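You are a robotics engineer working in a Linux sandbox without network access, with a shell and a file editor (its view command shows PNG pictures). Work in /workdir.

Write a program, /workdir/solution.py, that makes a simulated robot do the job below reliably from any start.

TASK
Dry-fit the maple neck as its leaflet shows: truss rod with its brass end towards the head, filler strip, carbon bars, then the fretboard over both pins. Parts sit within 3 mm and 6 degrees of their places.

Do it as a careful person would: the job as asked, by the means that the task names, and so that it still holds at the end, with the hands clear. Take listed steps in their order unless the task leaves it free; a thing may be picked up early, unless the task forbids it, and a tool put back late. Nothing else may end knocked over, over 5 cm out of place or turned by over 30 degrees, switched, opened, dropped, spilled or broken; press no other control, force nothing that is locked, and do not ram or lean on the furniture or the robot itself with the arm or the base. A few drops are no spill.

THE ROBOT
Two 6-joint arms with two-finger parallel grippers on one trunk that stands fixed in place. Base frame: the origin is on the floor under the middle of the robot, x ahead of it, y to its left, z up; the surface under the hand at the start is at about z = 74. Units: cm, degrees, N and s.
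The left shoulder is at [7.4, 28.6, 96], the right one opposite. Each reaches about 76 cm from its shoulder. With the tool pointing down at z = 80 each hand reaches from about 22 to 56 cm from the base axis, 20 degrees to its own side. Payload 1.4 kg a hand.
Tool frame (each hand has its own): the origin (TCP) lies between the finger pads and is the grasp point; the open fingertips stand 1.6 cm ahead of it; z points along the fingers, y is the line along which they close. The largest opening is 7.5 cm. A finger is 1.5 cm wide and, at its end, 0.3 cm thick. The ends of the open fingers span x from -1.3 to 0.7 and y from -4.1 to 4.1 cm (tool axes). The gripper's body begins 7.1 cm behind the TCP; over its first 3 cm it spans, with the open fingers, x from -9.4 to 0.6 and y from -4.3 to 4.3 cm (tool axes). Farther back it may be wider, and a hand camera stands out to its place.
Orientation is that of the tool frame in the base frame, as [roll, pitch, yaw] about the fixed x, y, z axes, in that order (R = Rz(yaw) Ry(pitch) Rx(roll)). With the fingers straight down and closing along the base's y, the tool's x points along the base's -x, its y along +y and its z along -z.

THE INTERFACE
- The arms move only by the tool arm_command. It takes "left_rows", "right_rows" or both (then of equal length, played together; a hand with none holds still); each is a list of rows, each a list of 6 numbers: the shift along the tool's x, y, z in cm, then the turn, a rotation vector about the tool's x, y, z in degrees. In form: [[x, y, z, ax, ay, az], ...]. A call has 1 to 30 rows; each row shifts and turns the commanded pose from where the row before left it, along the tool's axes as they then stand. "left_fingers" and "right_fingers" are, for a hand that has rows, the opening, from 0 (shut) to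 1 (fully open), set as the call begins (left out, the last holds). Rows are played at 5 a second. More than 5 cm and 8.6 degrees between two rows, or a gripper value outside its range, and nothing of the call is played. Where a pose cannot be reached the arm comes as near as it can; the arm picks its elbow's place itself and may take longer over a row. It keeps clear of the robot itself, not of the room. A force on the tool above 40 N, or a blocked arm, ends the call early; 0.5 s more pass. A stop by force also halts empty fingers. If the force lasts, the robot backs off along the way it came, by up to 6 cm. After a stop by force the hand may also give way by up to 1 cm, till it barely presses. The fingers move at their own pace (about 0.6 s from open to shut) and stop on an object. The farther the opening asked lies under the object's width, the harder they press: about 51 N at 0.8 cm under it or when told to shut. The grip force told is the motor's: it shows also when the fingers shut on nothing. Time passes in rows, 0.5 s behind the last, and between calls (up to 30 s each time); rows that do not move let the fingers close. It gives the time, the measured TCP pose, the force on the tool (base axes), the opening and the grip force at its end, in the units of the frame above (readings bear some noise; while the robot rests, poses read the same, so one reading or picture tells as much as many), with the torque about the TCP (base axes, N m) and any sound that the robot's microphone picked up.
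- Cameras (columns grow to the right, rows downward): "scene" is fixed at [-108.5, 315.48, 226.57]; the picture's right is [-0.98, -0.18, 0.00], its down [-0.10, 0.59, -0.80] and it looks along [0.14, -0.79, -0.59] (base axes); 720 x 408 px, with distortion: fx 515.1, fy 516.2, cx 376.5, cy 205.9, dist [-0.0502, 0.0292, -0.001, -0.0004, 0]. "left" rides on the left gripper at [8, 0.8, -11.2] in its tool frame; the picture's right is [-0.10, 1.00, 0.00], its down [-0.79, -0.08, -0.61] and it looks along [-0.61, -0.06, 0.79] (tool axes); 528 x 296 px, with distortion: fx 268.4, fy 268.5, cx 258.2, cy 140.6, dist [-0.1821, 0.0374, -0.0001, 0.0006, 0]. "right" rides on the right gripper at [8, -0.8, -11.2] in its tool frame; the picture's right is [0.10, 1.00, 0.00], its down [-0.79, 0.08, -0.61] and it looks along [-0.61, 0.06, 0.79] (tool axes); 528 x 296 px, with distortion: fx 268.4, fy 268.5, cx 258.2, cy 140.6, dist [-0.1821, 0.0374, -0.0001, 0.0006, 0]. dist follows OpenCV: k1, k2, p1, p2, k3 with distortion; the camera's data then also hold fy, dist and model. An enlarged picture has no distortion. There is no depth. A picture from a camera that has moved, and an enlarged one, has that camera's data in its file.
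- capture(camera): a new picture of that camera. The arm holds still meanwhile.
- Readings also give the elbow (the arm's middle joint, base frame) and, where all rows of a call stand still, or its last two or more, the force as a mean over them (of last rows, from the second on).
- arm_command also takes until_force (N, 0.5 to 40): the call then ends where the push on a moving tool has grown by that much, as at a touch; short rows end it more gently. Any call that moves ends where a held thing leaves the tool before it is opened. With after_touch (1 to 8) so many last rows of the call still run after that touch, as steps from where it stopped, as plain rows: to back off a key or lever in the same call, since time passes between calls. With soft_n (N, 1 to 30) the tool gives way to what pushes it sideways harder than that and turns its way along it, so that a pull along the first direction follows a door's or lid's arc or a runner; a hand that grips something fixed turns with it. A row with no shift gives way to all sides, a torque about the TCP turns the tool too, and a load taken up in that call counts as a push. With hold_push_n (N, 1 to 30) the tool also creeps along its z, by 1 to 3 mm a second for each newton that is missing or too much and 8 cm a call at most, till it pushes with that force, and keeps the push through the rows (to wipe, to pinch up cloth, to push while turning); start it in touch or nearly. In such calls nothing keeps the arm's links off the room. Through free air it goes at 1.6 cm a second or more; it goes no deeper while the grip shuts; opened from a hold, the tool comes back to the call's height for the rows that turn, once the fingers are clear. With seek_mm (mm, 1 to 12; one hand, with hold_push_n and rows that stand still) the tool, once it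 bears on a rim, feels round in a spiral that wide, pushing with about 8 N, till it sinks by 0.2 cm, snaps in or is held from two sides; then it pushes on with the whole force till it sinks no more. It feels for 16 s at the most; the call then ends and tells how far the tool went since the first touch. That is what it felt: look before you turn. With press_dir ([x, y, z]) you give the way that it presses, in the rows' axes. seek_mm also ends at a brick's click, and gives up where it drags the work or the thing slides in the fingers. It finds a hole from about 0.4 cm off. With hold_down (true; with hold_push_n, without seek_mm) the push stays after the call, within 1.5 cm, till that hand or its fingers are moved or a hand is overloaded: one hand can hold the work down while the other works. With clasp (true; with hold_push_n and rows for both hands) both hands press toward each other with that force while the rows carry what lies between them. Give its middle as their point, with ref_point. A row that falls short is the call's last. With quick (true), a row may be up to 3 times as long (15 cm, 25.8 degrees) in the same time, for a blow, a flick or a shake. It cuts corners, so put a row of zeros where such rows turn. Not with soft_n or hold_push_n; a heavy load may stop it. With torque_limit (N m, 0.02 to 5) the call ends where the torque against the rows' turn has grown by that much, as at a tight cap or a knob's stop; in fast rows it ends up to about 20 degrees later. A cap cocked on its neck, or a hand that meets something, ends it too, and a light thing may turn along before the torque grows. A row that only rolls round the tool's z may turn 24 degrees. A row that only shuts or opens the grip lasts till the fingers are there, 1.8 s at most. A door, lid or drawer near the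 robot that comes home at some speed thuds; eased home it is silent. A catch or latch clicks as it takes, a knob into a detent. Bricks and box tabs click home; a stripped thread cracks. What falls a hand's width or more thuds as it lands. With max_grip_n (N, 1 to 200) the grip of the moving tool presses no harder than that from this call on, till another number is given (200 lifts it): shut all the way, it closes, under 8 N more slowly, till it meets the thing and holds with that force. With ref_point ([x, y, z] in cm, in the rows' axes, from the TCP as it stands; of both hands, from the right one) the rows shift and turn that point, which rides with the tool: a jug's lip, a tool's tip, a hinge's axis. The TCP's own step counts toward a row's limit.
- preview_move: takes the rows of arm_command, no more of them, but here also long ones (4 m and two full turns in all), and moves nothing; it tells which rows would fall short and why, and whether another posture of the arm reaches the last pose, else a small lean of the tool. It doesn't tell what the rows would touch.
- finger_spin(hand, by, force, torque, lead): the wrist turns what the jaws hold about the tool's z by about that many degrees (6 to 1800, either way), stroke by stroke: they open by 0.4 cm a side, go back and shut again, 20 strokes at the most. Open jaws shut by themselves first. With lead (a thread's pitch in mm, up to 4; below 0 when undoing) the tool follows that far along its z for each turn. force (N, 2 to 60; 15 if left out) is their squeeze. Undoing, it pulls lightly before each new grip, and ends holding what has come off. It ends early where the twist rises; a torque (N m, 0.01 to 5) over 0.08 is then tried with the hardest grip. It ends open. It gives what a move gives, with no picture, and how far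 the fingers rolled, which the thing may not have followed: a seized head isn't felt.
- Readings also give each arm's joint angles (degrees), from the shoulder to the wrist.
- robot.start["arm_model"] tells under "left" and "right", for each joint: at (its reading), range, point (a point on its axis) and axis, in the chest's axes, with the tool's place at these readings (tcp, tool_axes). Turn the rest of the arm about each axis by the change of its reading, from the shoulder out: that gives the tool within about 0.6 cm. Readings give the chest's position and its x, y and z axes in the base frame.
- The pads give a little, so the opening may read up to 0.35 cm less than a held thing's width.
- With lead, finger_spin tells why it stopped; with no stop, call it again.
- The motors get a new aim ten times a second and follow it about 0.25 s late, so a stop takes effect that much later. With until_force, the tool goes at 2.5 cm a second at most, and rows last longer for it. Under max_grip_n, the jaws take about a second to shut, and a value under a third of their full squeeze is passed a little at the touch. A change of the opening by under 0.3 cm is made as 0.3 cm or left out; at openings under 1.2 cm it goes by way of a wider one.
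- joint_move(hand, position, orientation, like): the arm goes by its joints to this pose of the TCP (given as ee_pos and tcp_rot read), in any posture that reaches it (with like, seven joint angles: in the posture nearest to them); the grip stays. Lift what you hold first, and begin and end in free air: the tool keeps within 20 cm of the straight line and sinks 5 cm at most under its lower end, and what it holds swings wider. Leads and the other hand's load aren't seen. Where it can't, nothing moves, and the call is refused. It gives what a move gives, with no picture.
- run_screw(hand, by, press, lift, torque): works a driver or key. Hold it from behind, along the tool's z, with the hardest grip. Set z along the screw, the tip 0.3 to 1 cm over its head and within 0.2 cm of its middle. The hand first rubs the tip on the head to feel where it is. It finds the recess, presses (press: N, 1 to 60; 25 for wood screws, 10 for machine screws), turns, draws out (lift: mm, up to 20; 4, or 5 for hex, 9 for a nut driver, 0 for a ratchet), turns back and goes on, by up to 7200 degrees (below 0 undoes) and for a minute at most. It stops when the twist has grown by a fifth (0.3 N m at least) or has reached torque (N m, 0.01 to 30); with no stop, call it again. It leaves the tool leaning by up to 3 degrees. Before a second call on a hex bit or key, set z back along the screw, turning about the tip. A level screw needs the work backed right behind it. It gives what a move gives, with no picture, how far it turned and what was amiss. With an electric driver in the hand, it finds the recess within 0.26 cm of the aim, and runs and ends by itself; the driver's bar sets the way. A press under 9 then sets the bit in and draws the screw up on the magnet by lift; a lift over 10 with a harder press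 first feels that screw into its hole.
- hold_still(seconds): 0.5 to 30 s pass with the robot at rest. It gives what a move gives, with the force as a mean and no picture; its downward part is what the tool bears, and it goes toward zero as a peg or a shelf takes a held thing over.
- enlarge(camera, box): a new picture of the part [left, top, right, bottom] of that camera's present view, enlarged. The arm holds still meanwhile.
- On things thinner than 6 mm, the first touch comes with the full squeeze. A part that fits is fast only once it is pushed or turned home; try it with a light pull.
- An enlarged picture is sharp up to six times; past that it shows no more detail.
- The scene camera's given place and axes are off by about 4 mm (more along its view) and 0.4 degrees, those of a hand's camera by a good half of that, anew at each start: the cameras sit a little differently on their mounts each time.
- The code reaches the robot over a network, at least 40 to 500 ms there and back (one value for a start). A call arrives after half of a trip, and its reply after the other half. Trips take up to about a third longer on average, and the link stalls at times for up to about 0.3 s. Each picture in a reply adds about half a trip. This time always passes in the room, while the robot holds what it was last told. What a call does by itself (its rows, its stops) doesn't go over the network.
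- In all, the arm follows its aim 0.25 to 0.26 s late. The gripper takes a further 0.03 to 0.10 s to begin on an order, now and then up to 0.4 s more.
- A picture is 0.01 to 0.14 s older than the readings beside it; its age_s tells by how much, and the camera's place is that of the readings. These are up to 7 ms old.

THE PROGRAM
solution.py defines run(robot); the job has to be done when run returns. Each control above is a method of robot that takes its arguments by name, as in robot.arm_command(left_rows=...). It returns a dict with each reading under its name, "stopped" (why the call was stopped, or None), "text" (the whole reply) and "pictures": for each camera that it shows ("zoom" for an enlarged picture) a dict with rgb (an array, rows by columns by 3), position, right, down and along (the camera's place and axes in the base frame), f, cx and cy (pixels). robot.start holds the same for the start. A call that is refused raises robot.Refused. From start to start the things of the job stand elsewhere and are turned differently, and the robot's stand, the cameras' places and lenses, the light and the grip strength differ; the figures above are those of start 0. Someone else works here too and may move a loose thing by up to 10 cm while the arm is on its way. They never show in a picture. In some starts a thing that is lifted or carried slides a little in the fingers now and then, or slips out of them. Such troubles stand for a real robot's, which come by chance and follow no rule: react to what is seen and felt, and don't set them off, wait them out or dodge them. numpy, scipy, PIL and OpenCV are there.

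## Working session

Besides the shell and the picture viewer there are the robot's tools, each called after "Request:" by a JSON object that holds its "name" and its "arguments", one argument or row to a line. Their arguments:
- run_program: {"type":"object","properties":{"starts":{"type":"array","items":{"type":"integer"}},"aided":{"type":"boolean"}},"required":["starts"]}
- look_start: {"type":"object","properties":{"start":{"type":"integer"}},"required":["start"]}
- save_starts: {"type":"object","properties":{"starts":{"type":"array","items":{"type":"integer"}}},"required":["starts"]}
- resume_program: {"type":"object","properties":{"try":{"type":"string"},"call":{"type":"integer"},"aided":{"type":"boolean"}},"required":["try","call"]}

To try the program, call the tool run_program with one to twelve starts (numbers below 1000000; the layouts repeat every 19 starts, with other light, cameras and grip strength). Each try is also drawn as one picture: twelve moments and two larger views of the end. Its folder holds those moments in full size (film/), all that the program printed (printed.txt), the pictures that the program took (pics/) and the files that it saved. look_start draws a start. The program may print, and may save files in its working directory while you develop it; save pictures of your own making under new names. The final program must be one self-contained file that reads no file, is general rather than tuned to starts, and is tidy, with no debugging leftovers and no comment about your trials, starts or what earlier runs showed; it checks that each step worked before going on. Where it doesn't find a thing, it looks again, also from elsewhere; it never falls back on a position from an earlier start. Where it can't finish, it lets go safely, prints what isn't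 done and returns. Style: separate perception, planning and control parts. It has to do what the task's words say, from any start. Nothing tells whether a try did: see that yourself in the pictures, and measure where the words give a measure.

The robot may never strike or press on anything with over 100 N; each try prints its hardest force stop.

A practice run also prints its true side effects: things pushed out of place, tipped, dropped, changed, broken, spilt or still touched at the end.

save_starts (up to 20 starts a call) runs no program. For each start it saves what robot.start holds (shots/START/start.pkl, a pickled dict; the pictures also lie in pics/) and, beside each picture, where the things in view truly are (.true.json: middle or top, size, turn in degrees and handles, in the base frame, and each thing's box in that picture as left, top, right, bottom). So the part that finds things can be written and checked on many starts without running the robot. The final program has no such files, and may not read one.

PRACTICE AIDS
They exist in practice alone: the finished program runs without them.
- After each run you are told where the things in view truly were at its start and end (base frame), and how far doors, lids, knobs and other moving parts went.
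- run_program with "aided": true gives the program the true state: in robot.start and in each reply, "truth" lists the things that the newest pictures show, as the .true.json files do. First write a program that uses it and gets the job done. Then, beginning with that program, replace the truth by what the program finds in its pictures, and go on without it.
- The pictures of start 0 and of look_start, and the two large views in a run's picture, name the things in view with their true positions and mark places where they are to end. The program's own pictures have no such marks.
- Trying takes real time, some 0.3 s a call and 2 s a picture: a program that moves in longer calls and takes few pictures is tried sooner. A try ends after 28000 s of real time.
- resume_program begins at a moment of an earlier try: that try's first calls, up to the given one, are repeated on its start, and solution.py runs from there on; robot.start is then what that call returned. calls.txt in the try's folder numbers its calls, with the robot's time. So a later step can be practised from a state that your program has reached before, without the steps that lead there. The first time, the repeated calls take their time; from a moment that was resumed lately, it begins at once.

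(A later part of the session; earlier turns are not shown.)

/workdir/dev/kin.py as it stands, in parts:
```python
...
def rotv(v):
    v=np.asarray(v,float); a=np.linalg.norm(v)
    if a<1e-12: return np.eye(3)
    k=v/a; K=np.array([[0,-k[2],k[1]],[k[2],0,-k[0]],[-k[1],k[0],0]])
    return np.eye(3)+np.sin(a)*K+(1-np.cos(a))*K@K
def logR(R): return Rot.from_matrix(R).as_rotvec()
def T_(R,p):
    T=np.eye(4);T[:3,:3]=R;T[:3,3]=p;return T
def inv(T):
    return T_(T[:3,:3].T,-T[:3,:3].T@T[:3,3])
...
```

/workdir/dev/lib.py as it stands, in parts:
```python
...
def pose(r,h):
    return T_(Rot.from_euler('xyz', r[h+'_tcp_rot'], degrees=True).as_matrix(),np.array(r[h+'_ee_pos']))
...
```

View /workdir/v/a.png

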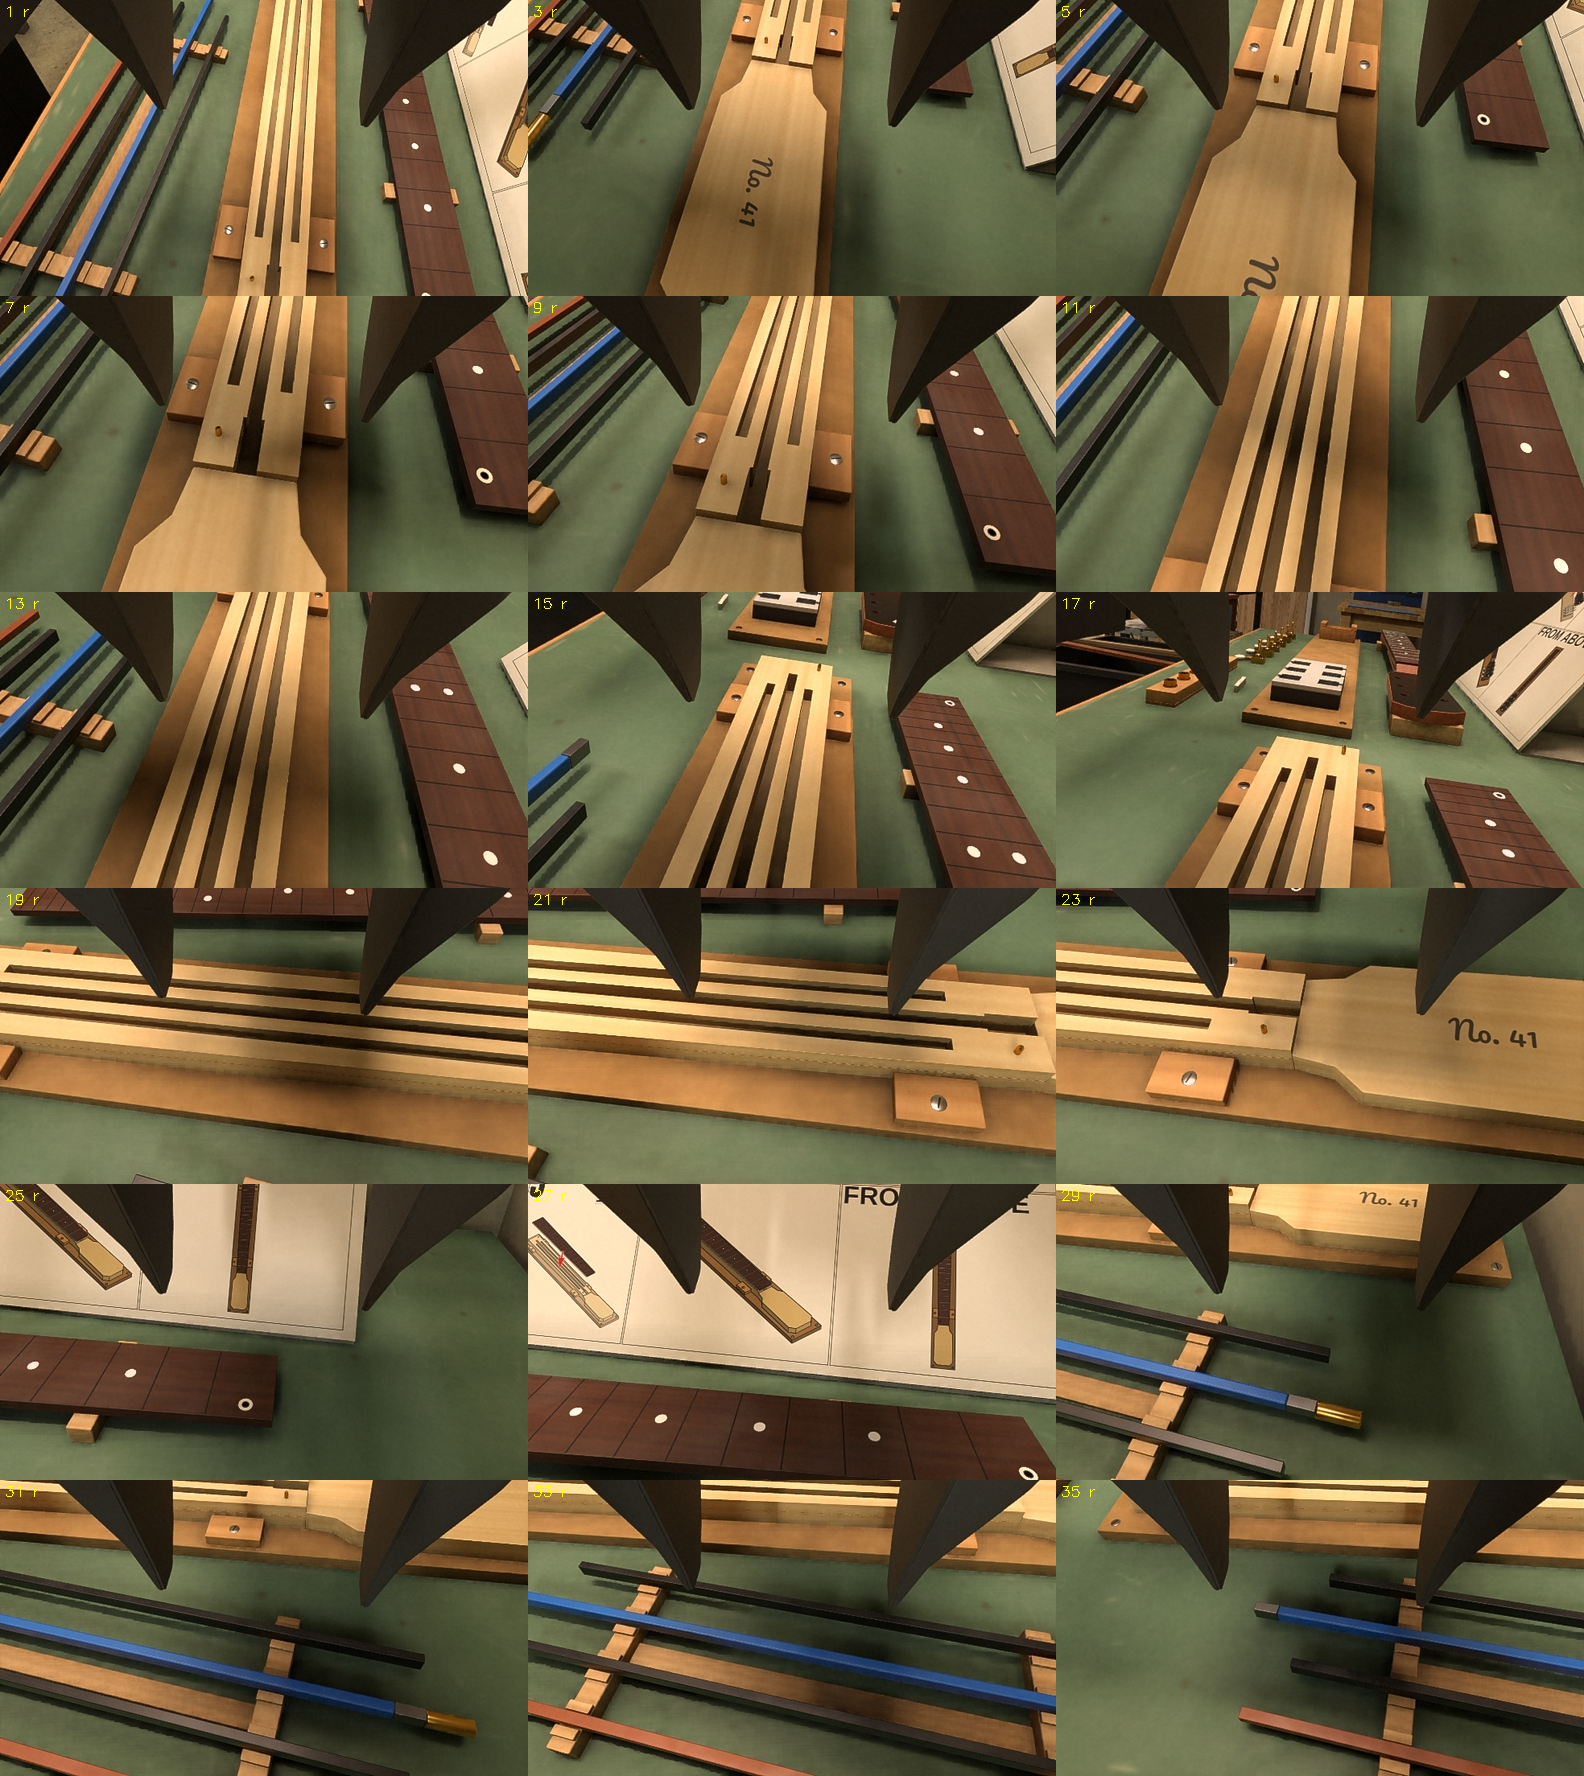

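View /workdir/v/b.png

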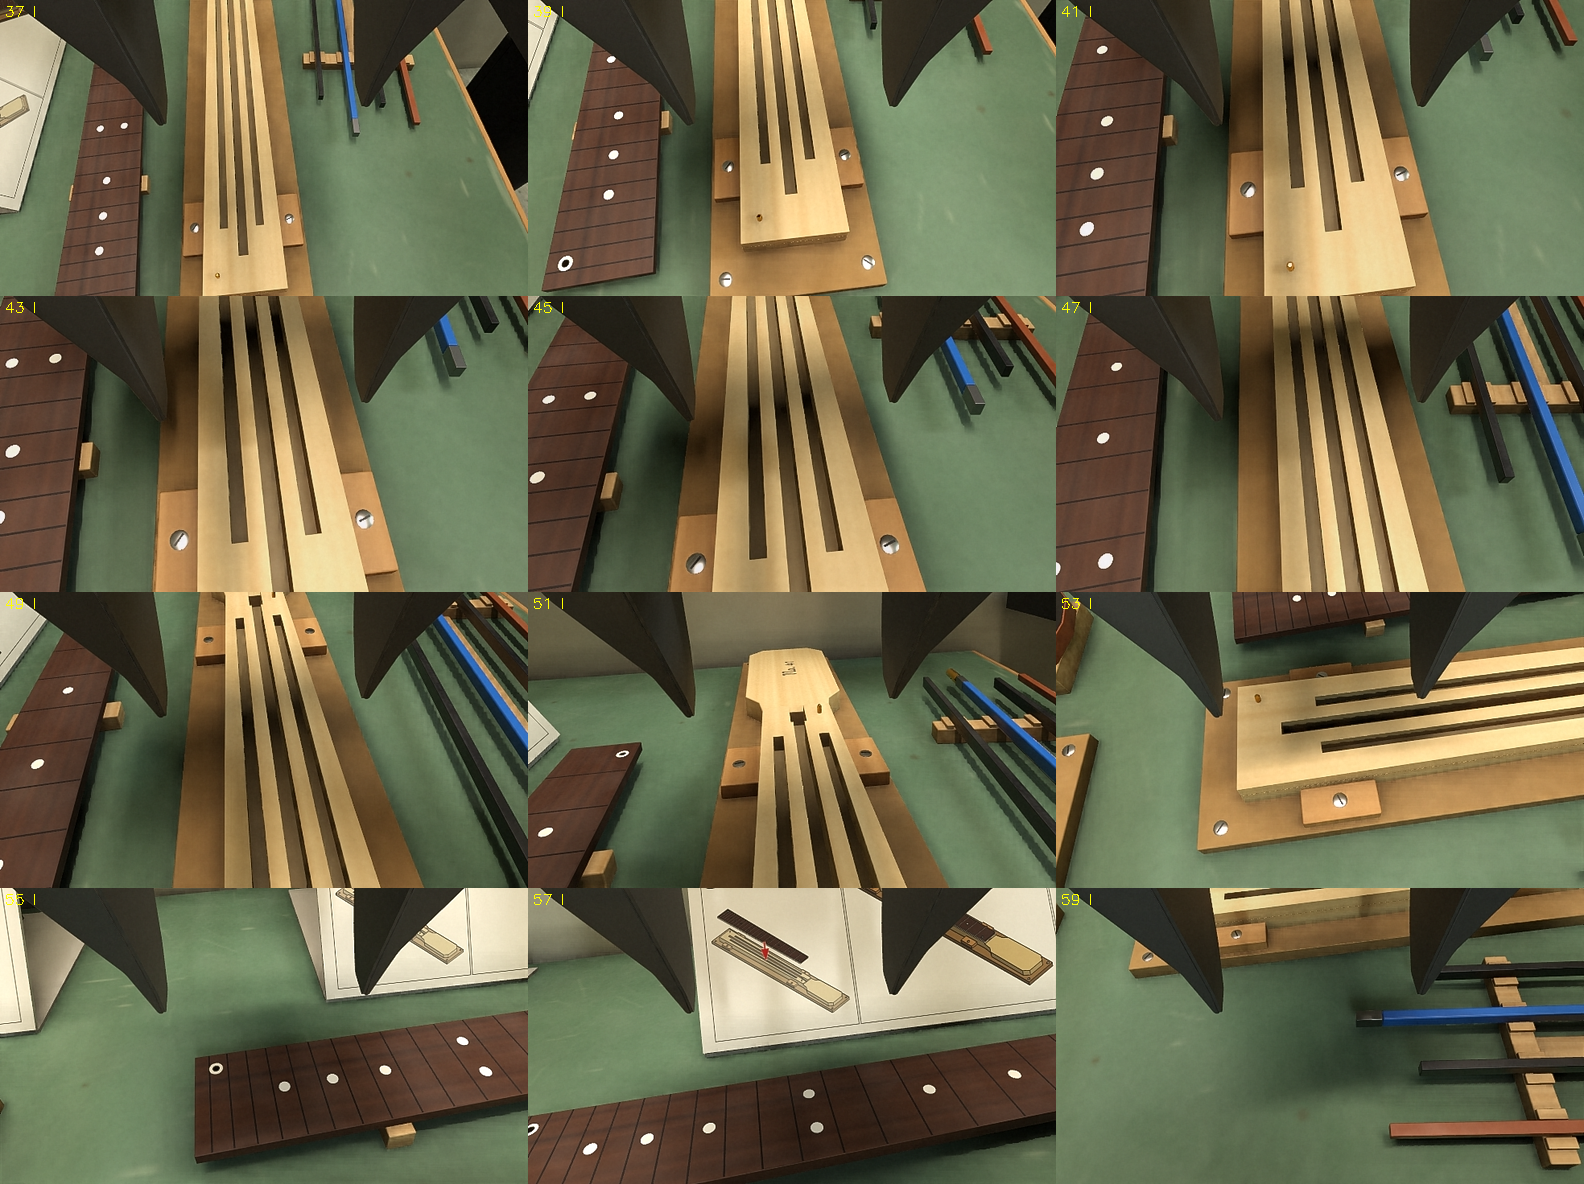

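```bash
cd /workdir; cat > dev/vis.py <<'E'
import cv2,numpy as np
from kin import *
def camT(p):
    R=Rot.from_matrix(np.array([p['right'],p['down'],p['along']]).T).as_matrix()
    return T_(R,np.array(p['position']))
def proj(p,X):
    "camera-frame points -> pixels"
    z=np.maximum(X[...,2],1e-3); x=X[...,0]/z; y=X[...,1]/z
    if p.get('dist') is not None:
        k1,k2,p1,p2,k3=p['dist']; r=x*x+y*y; bad=r>2.2; r=np.minimum(r,2.2); g=1+r*(k1+r*(k2+r*k3))
        x,y=x*g+2*p1*x*y+p2*(r+2*x*x), y*g+p1*(r+2*y*y)+2*p2*x*y
    return np.stack([p['f']*x+p['cx'],p.get('fy',p['f'])*y+p['cy']],-1)
def ray(p,uv):
    uv=np.asarray(uv,float).reshape(-1,1,2)
    K=np.array([[p['f'],0,p['cx']],[0,p.get('fy',p['f']),p['cy']],[0,0,1]])
    xy=cv2.undistortPointsIter(uv,K,np.array(p.get('dist',np.zeros(5)),float),None,None,(3,30,1e-9)).reshape(-1,2)
    return np.c_[xy,np.ones(len(xy))]
def tf(T,X): return X@T[:3,:3].T+T[:3,3]
def ortho(p,C,xs,ys,z):
    X=np.stack(np.broadcast_arrays(xs[:,None],ys[None,:],z),-1)
    uv=proj(p,tf(inv(C),X)).astype(np.float32)
    return cv2.remap(p['rgb'],uv[...,0],uv[...,1],cv2.INTER_LINEAR)
E
cat > dev/t2.py <<'E'
import pickle,sys; sys.path.insert(0,'dev')
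from vis import *
L=pickle.load(open('runs/004_start0/log.pkl','rb'))
xs=np.arange(64,20,-0.1);ys=np.arange(30,-48,-0.1)
ims=[]
for k in (0,4,20,36,38,52):
    p=L[k]['pic']; im=ortho(p,camT(p),xs,ys,77.2)[...,::-1].copy()
    for x in range(25,65,5): cv2.line(im,(0,(64-x)*10),(8,(64-x)*10),(0,255,255)); cv2.putText(im,str(x),(8,(64-x)*10),0,.4,(0,255,255))
    for y in range(-45,30,5): cv2.line(im,((30-y)*10,0),((30-y)*10,8),(0,255,255)); cv2.putText(im,str(y),((30-y)*10,20),0,.4,(0,255,255))
    ims.append(im)
cv2.imwrite('v/a.png',np.vstack([np.hstack(ims[i:i+2]) for i in (0,2,4)]))
for k in (0,1): print({a:b for a,b in L[k]['pic'].items() if a!='rgb'})
E
python3 dev/t2.py
```

```text
{'position': array([ 42.57, -28.2 , 108.27]), 'right': array([-0.9961, -0.0872, -0.0017]), 'down': array([-0.0694,  0.7818,  0.6196]), 'along': array([-0.0528,  0.6174, -0.7849]), 'f': 268.4, 'cx': 258.2, 'cy': 140.6, 'fy': 268.5, 'dist': array([-1.821e-01,  3.740e-02, -1.000e-04,  6.000e-04,  0.000e+00]), 'model': 'radial', 'age_s': 0.044}
{'position': array([ 42.56, -28.21, 108.27]), 'right': array([-0.9962, -0.0869, -0.0017]), 'down': array([-0.0692,  0.7818,  0.6197]), 'along': array([-0.0526,  0.6175, -0.7848]), 'f': 388.0, 'cx': 261.1, 'cy': 233.3, 'age_s': 0.014}
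```

View /workdir/v/a.png

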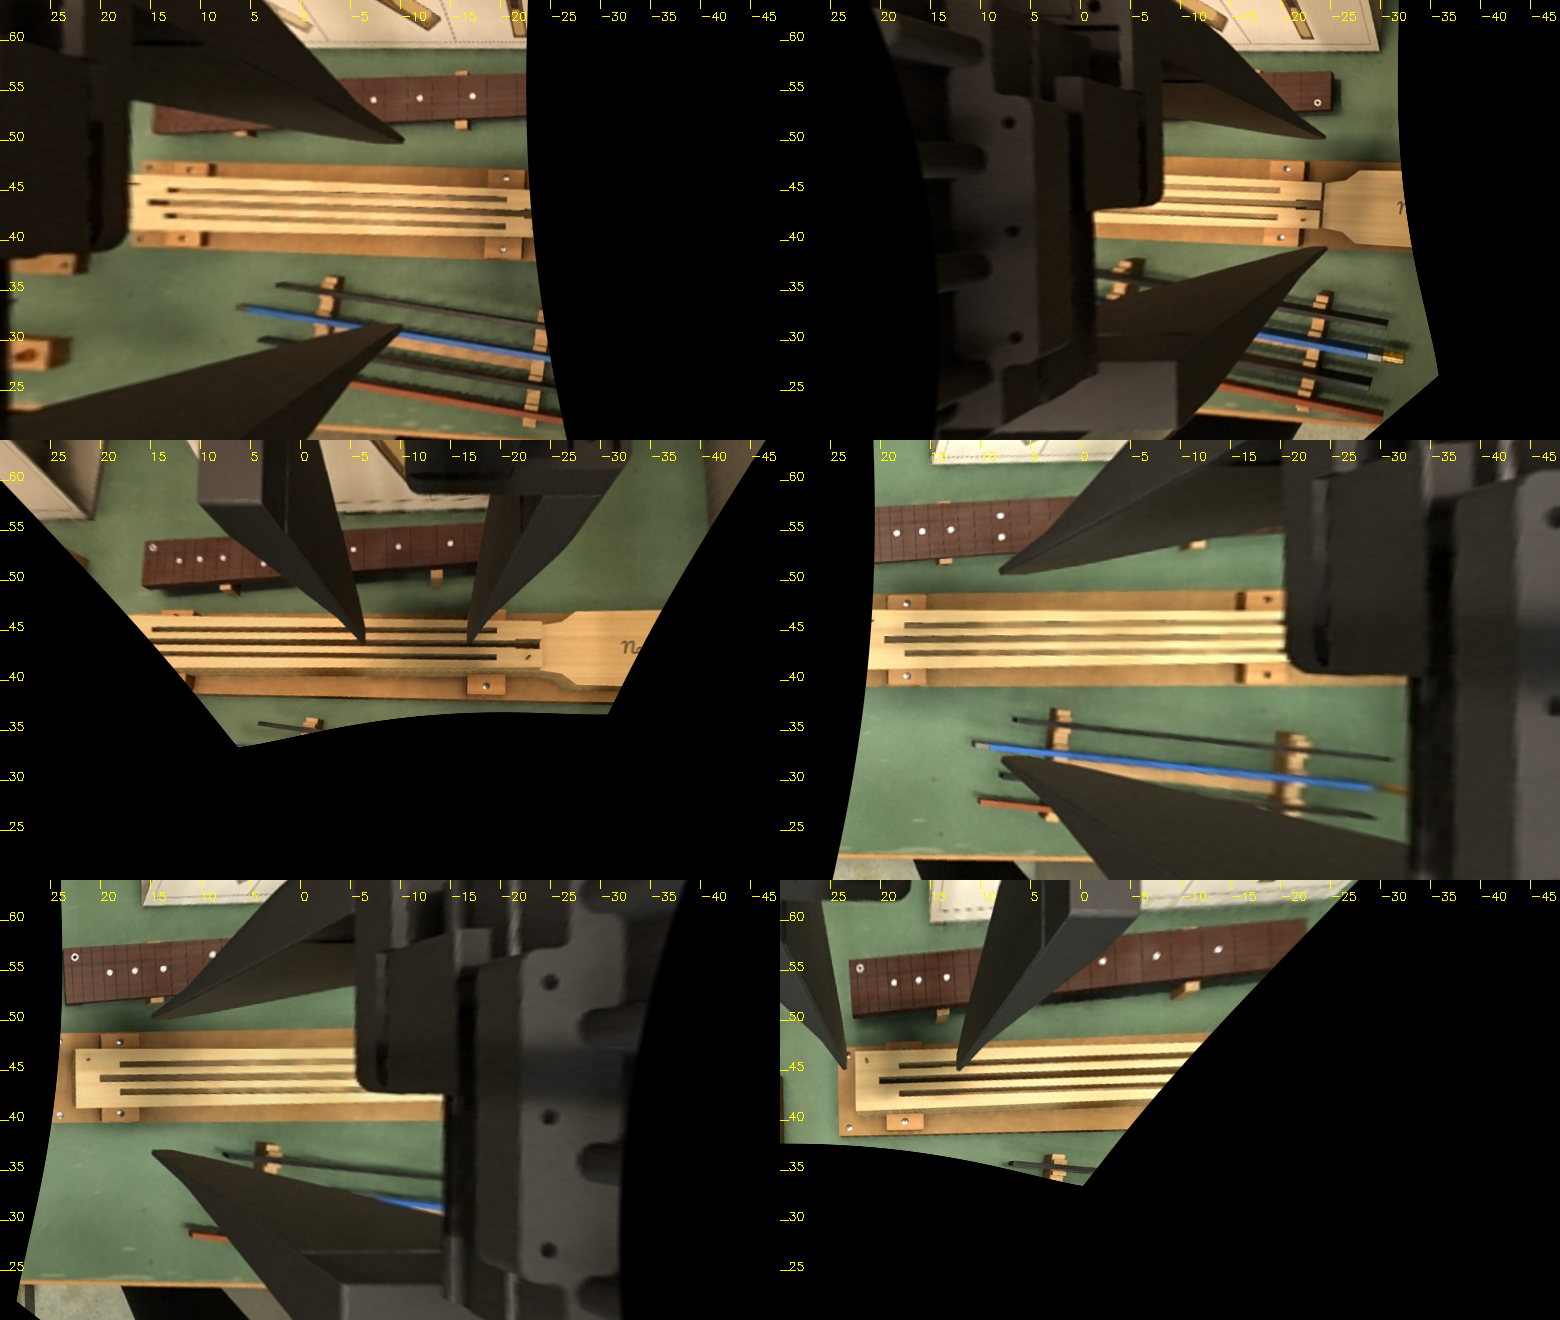

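```bash
cd /workdir; cat > dev/fit0.py <<'E'
import pickle,sys,time; sys.path.insert(0,'/workdir/dev')
from vis import *
from scipy.optimize import least_squares
NAMES='w0 w1 cw pw so sw c0 c1 s0 s1'.split()
G0=np.array([2.2,2.95,0.37,0.5,1.35,0.33,2.4,43.6,4.5,41.6]); LEN=46.
def segs(g):
    w0,w1,cw,pw,so,sw,c0,c1,s0,s1=g; S=[]
    # bright side is to the left of a->b seen from above
    def loop(pts,closed=True):
        n=len(pts)
        for i in range(n if closed else n-1): S.append((pts[i],pts[(i+1)%n]))
    loop([(0,w0),(-LEN,w1),(-LEN,-w1),(0,-w0)],False)
    loop([(0,-pw),(-c0,-pw)],False);loop([(-c0,pw),(0,pw)],False)
    loop([(-c0,-cw),(-c1,-cw),(-c1,cw),(-c0,cw)],False)
    loop([(0,-w0),(0,-pw)],False);loop([(0,pw),(0,w0)],False)
    for o in(so,-so): loop([(-s0,o-sw),(-s1,o-sw),(-s1,o+sw),(-s0,o+sw)])
    return np.array([[list(a)+[0],list(b)+[0]] for a,b in S],float)
S0=segs(G0)
SI=[];ST=[]
for i,(a,b) in enumerate(S0):
    l=np.linalg.norm(b-a); n=int(l/0.5) if l>10 else 7
    SI+=[i]*n; ST+=list(np.linspace(0.25,0.75,n) if l<1 else np.linspace(0.3/l,1-0.3/l,n))
SI=np.array(SI);ST=np.array(ST)
def samples(g):
    S=segs(g); a=S[SI,0];b=S[SI,1]; D=(b-a)/np.linalg.norm(b-a,axis=1)[:,None]
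    return a+(b-a)*ST[:,None],D,np.cross([0,0,1.],D)
def perturb(C,x,piv):
    R=rotv(x[3:]); return T_(R,piv-R@piv+x[:3])@C
def prep(p,s=0.8):
    f=p['rgb'].astype(np.float32); return cv2.GaussianBlur(f[...,0]*.4+f[...,1]*.6,(0,0),s)
def sample(im,uv):
    sh=uv.shape[:-1]; u=uv.reshape(-1,2).astype(np.float32); n=len(u); u=np.r_[u,np.zeros((-n%1000,2),np.float32)].reshape(-1,1000,2)
    o=cv2.remap(im,u[...,0],u[...,1],cv2.INTER_LINEAR,borderMode=cv2.BORDER_REPLICATE)
    return o.reshape((-1,)+im.shape[2:])[:n].reshape(sh+im.shape[2:])
def find(p,im,C,g,rad):
    P,D,B=samples(g); Ci=inv(C); Pc=tf(Ci,P); u=proj(p,Pc); t=proj(p,tf(Ci,P+D*.01))-u; t/=np.linalg.norm(t,axis=1)[:,None]+1e-9
    n=np.c_[-t[:,1],t[:,0]]; n*=np.sign(((proj(p,tf(Ci,P+B*.01))-u)*n).sum(1))[:,None]
    ok=(Pc[:,2]>2)&(u[:,0]>4)&(u[:,0]<523)&(u[:,1]>4)&(u[:,1]<291)
    s=np.arange(-rad-2,rad+2.01,.5); pr=sum(sample(im,u[:,None]+s[None,:,None]*n[:,None]+k*t[:,None]) for k in(-1,0,1))/3
    gr=pr[:,2:]-pr[:,:-2]; s=s[1:-1]; sc=gr*np.exp(-.5*(s/(rad*.8))**2)
    pk=(gr[:,1:-1]>=gr[:,:-2])&(gr[:,1:-1]>gr[:,2:]); k=np.argmax(sc[:,1:-1]*pk,1)+1; i=np.arange(len(k))
    a,b,c=gr[i,k-1],gr[i,k],gr[i,k+1]; off=s[k]+.25*(a-c)/np.minimum(a-2*b+c,-1e-6)
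    ok&=pk[i,k-1]&(b>4)&(pr[i,np.minimum(k+4,pr.shape[1]-1)]>75)
    return np.where(ok)[0],(u+off[:,None]*n)[ok],n[ok],b[ok]
def icp(p,im,C,g,piv,rads=(6,4,3,2,2),sig=np.array([1,1,1,.1,.1,.1])):
    x=np.zeros(6);P=samples(g)[0]
    for rad in rads:
        i,m,n,w=find(p,im,perturb(C,x,piv),g,rad)
        if len(i)<10: return C,0,9
        f=lambda x:((proj(p,tf(inv(perturb(C,x,piv)),P[i]))-m)*n).sum(1)
        for it in range(3):
            r=f(x); J=np.array([(f(x+np.eye(6)[k]*1e-5)-r)/1e-5 for k in range(6)]).T
            W=1/(1+(r/(rad*.3))**2)*4/rad
            x=x-np.linalg.solve(J.T@(J*W[:,None])+np.diag(sig**-2),J.T@(W*r)+x/sig**2)
    r=f(x); return perturb(C,x,piv),np.sum(np.exp(-.5*(r/.6)**2)*np.where(np.linalg.norm(S0[:,0]-S0[:,1],axis=1)[SI[i]]<10,2,1)),np.median(abs(r))
def draw(p,C,g,sc=2):
    im=cv2.resize(p['rgb'][...,::-1],None,fx=sc,fy=sc,interpolation=cv2.INTER_CUBIC)
    Pc=tf(inv(C),samples(g)[0]); 
    for u in proj(p,Pc[Pc[:,2]>2]):
        if abs(u).max()<1000: cv2.circle(im,tuple(np.int32(((u+.5)*sc-.5)*16)),16,(255,0,0),-1,cv2.LINE_AA,4)
    return im[::-1,::-1]
if __name__=='__main__':
    from lib import pose
    L=pickle.load(open('runs/004_start0/log.pkl','rb'))
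    N=T_(rotv([0,0,np.radians(-90)]),[44.2,-23.8,77.0]); rng=np.random.default_rng(0); out={}
    for k in list(range(0,24,2))+list(range(36,54,2)):
        p=L[k]['pic'];im=prep(p);C=inv(N)@camT(p);piv=(inv(N)@pose(L[k]['r'],L[k]['hand']))[:3,3]; best=(C,-1,0)
        for j in range(150):
            c0=perturb(C,rng.normal(size=6)*[.5,.5,.5,.05,.05,.05],piv)
            r=icp(p,im,c0,G0,piv,(10,6,4,2))
            if r[1]>best[1]:best=r
        out[k]=best[0]; E=best[0]@inv(C)
        print(k,round(best[1]),round(best[2],2),(tf(E,piv)-piv).round(2),np.degrees(logR(E[:3,:3])).round(2),flush=True)
    pickle.dump(out,open('dev/init.pkl','wb'))
    ims=[draw(L[k]['pic'],out[k],G0,1) for k in out]
    cv2.imwrite('v/a.png',np.vstack([np.hstack(ims[i:i+3]) for i in range(0,21,3)]))
E
time python3 dev/fit0.py
```

```text
0 653 0.18 [ 0.01  0.82 -1.49] [1.92 4.87 1.75]
2 398 0.18 [-0.15  0.27 -1.83] [3.94 5.62 1.53]
4 297 0.29 [-0.1   0.03 -1.17] [5.54 5.77 1.48]
6 295 0.26 [-0.12  0.21 -0.87] [3.81 4.4  1.67]
8 595 0.24 [-0.15  0.29 -0.51] [4.34 3.04 1.95]
10 387 0.16 [-5.    0.31 -0.43] [1.55 4.13 1.76]
12 400 0.27 [-0.8   0.16 -0.45] [2.85 3.57 1.92]
14 277 0.24 [-0.36  0.1  -0.13] [3.26 3.52 1.96]
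16 184 0.25 [-0.24 -0.14  0.17] [4.17 3.19 2.06]
18 534 0.36 [ 0.04  0.03 -0.16] [0.57 3.36 2.19]
20 521 0.36 [0.17 0.51 0.49] [-2.7   3.89  2.36]
22 491 0.31 [1.26 1.28 0.31] [-5.52  6.88  4.21]
36 615 0.23 [ 0.3   0.36 -0.89] [-0.66  1.01 -0.39]
38 494 0.17 [ 0.64  0.08 -0.5 ] [-0.53  1.42 -0.58]
40 358 0.23 [ 0.37  0.38 -0.41] [-1.21  2.34 -0.49]
42 323 0.25 [ 0.26  0.42 -0.46] [-1.17  2.3  -0.55]
44 523 0.21 [ 0.39  0.12 -0.62] [-0.1   1.42 -0.4 ]
46 351 0.21 [-2.79  0.68 -0.54] [-1.04  2.73 -0.54]
48 295 0.26 [ 0.83  0.51 -1.29] [-0.    2.85 -0.09]
50 181 0.27 [ 0.91  0.59 -1.66] [-0.37  3.58  0.28]
52 408 0.35 [ 0.6   0.51 -0.16] [-2.55  2.14 -1.  ]
real	0m50.510s
user	0m50.344s
sys	0m0.171s
```

View /workdir/v/a.png

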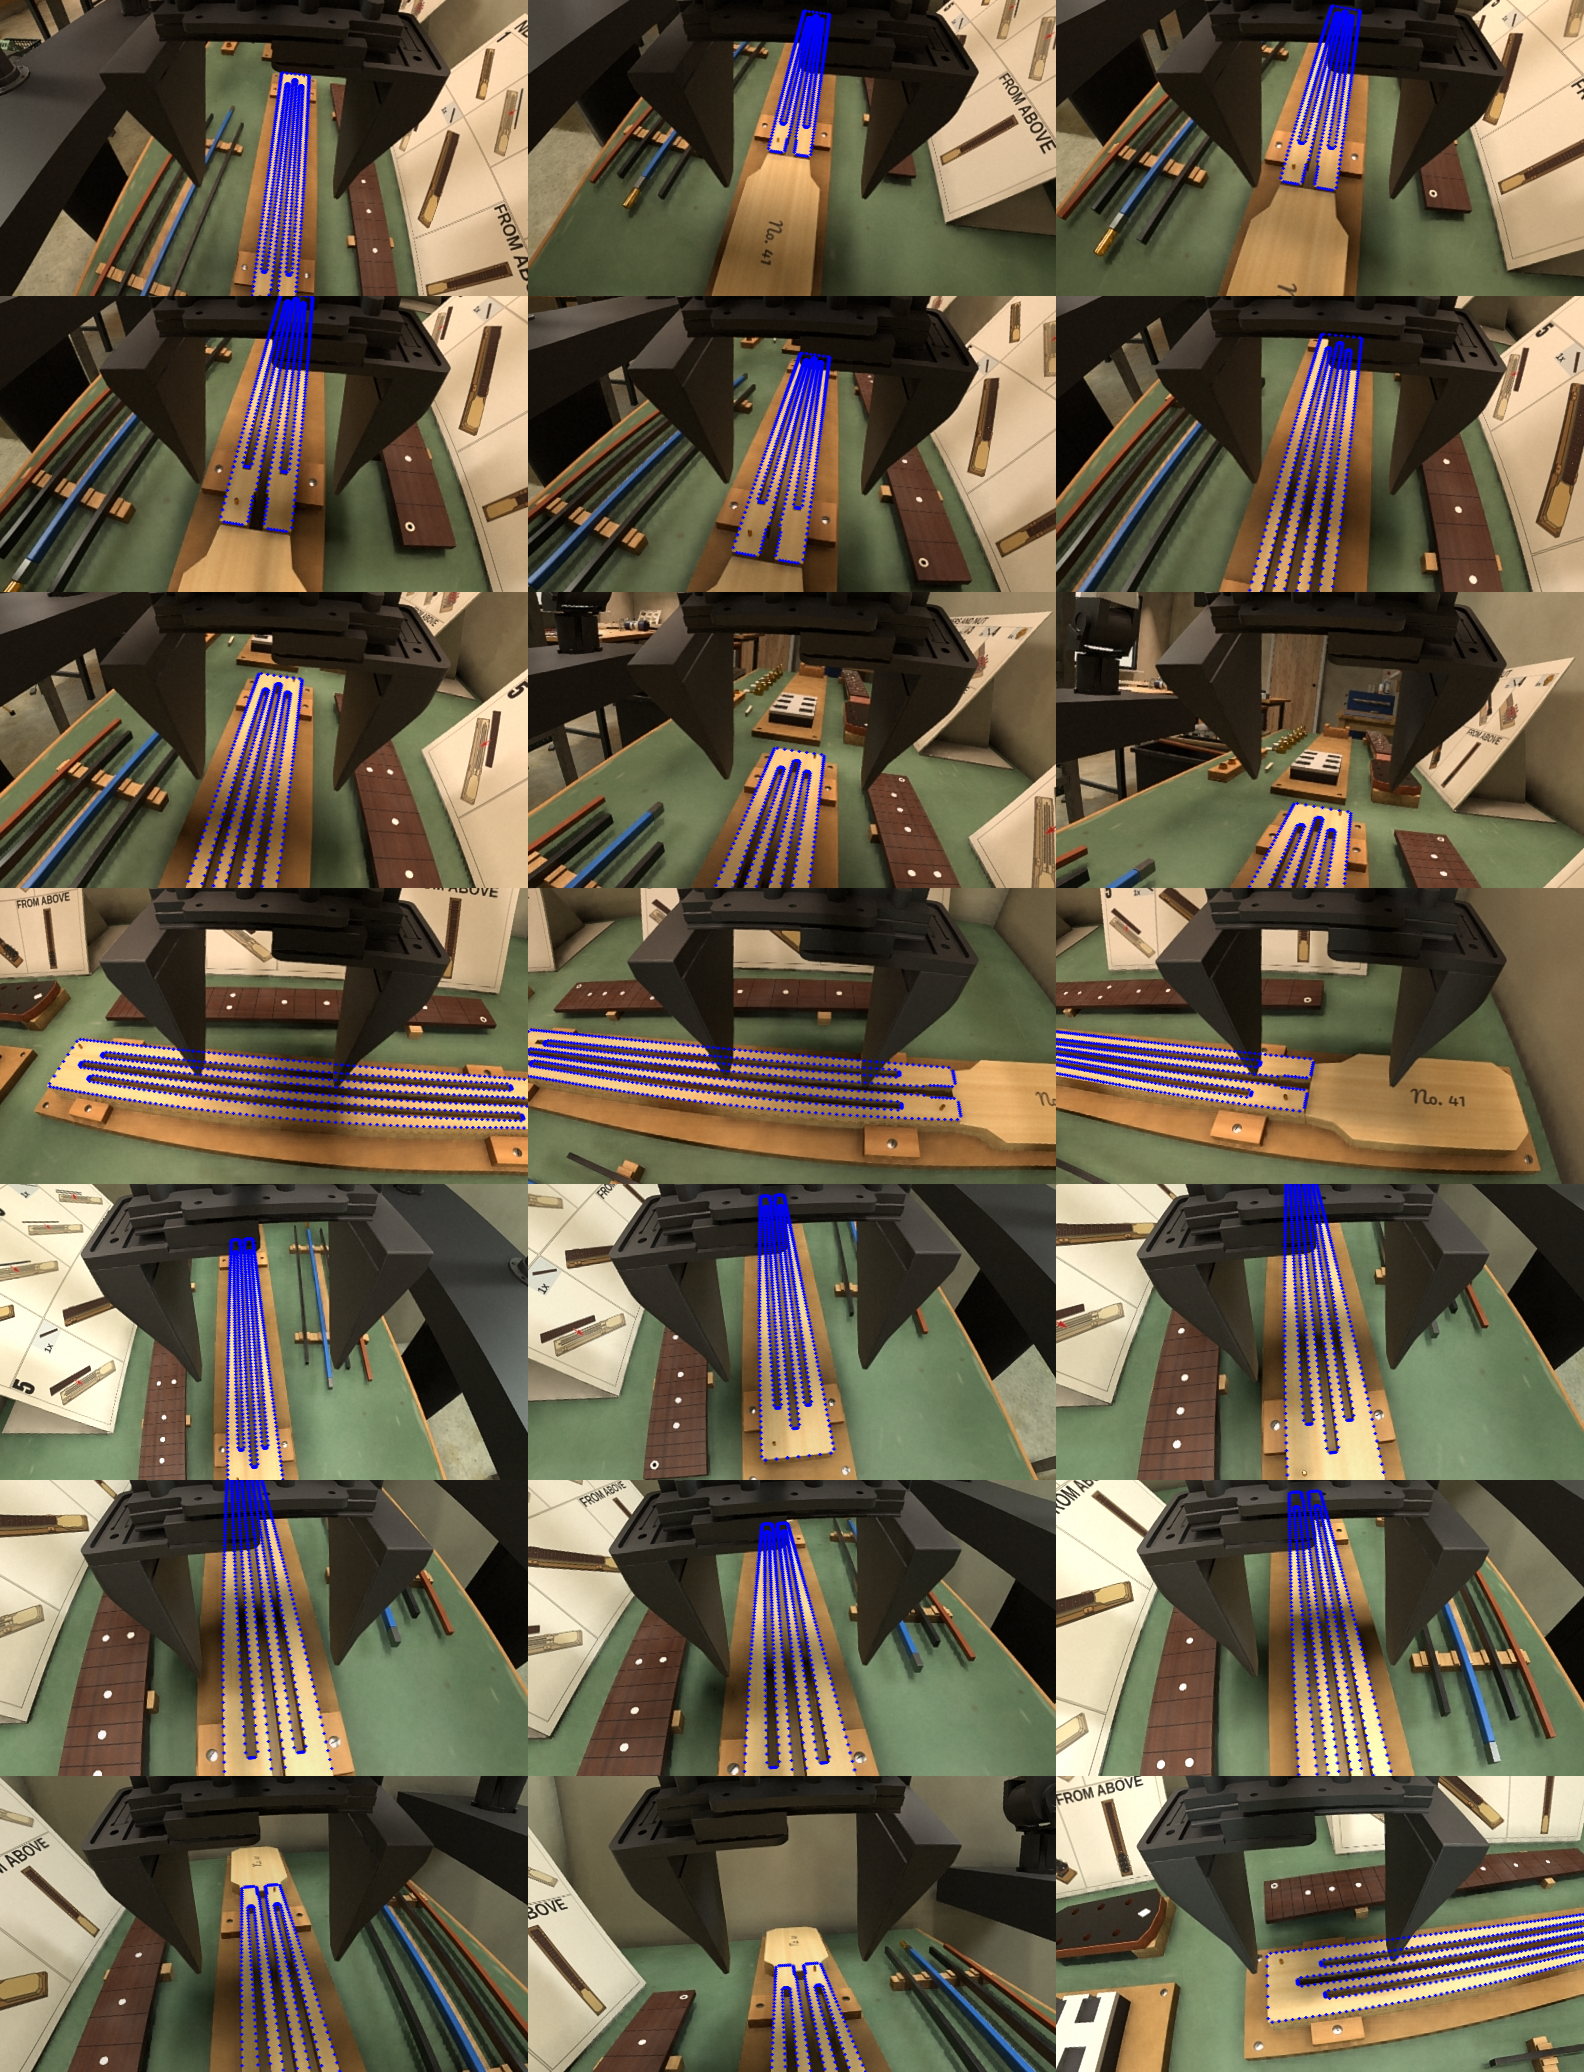

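```bash
cd /workdir; cat > dev/ba0.py <<'E'
from fit0 import *
from lib import pose
L=pickle.load(open('runs/004_start0/log.pkl','rb')); C=pickle.load(open('dev/init.pkl','rb')); ks=list(C)
ims={j:prep(L[j]['pic']) for k in ks for j in(k,k+1)}
g=G0.copy(); ex=np.zeros(4)
def pic(j,ex):
    p=dict(L[j]['pic'])
    if j%2: p['cx']+=ex[0];p['cy']+=ex[1];p['f']*=1+ex[2]*.01
    return p
for rad in (4,3,2,2,1.5,1.5):
    obs={j:find(pic(j,ex),ims[j],C[j//2*2],g,rad) for j in ims}
    def f(x):
        P=samples(g+x[:10])[0]; R=[]
        for a,k in enumerate(ks):
            Ci=inv(perturb(C[k],x[14+6*a:20+6*a],C[k][:3,3]))
            for j in(k,k+1):
                i,m,n,w=obs[j]; R.append(((proj(pic(j,ex+x[10:14]),tf(Ci,P[i]))-m)*n).sum(1))
        return np.concatenate(R+[x*.01])
    x=np.zeros(14+6*len(ks))
    for it in range(4):
        r=f(x);J=np.array([(f(x+np.eye(len(x))[k]*1e-5)-r)/1e-5 for k in range(len(x))]).T
        W=1/(1+(r/(rad*.2))**2); H=J.T@(J*W[:,None]); x-=np.linalg.solve(H,J.T@(W*r))
    g+=x[:10];ex+=x[10:14]
    for a,k in enumerate(ks): C[k]=perturb(C[k],x[14+6*a:20+6*a],C[k][:3,3])
    print(dict(zip(NAMES,g.round(3).tolist())),ex.round(2),np.median(abs(r)).round(3))
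print((np.sqrt(np.diag(np.linalg.inv(H)))[:14]*.2).round(3))
pickle.dump((g,C),open('dev/ba0.pkl','wb'))
N=T_(rotv([0,0,np.radians(-90)]),[44.2,-23.8,77.0])
for k in ks:
    E=N@C[k]@inv(camT(L[k]['pic'])); P=pose(L[k]['r'],L[k]['hand']); piv=P[:3,3]
    print(k,piv,(tf(E,piv)-piv).round(2),np.degrees(logR(E[:3,:3])).round(2),'tool',np.degrees(P[:3,:3].T@logR(E[:3,:3])).round(2))
ims=[draw(L[k+1]['pic'],C[k],g,1.6) for k in (6,8,22,20,40,52)]
cv2.imwrite('v/a.png',np.vstack([np.hstack(ims[i:i+2]) for i in range(0,6,2)]))
E
time PYTHONPATH=dev python3 dev/ba0.py
```

```text
Traceback (most recent call last):
  File "/workdir/dev/ba0.py", line 1, in <module>
    from fit0 import *
  File "/workdir/dev/fit0.py", line 2, in <module>
    from vis import *
  File "/workdir/dev/vis.py", line 1, in <module>
    import cv2,numpy as np
ModuleNotFoundError: No module named 'cv2'

real	0m0.041s
user	0m0.031s
sys	0m0.009s
```

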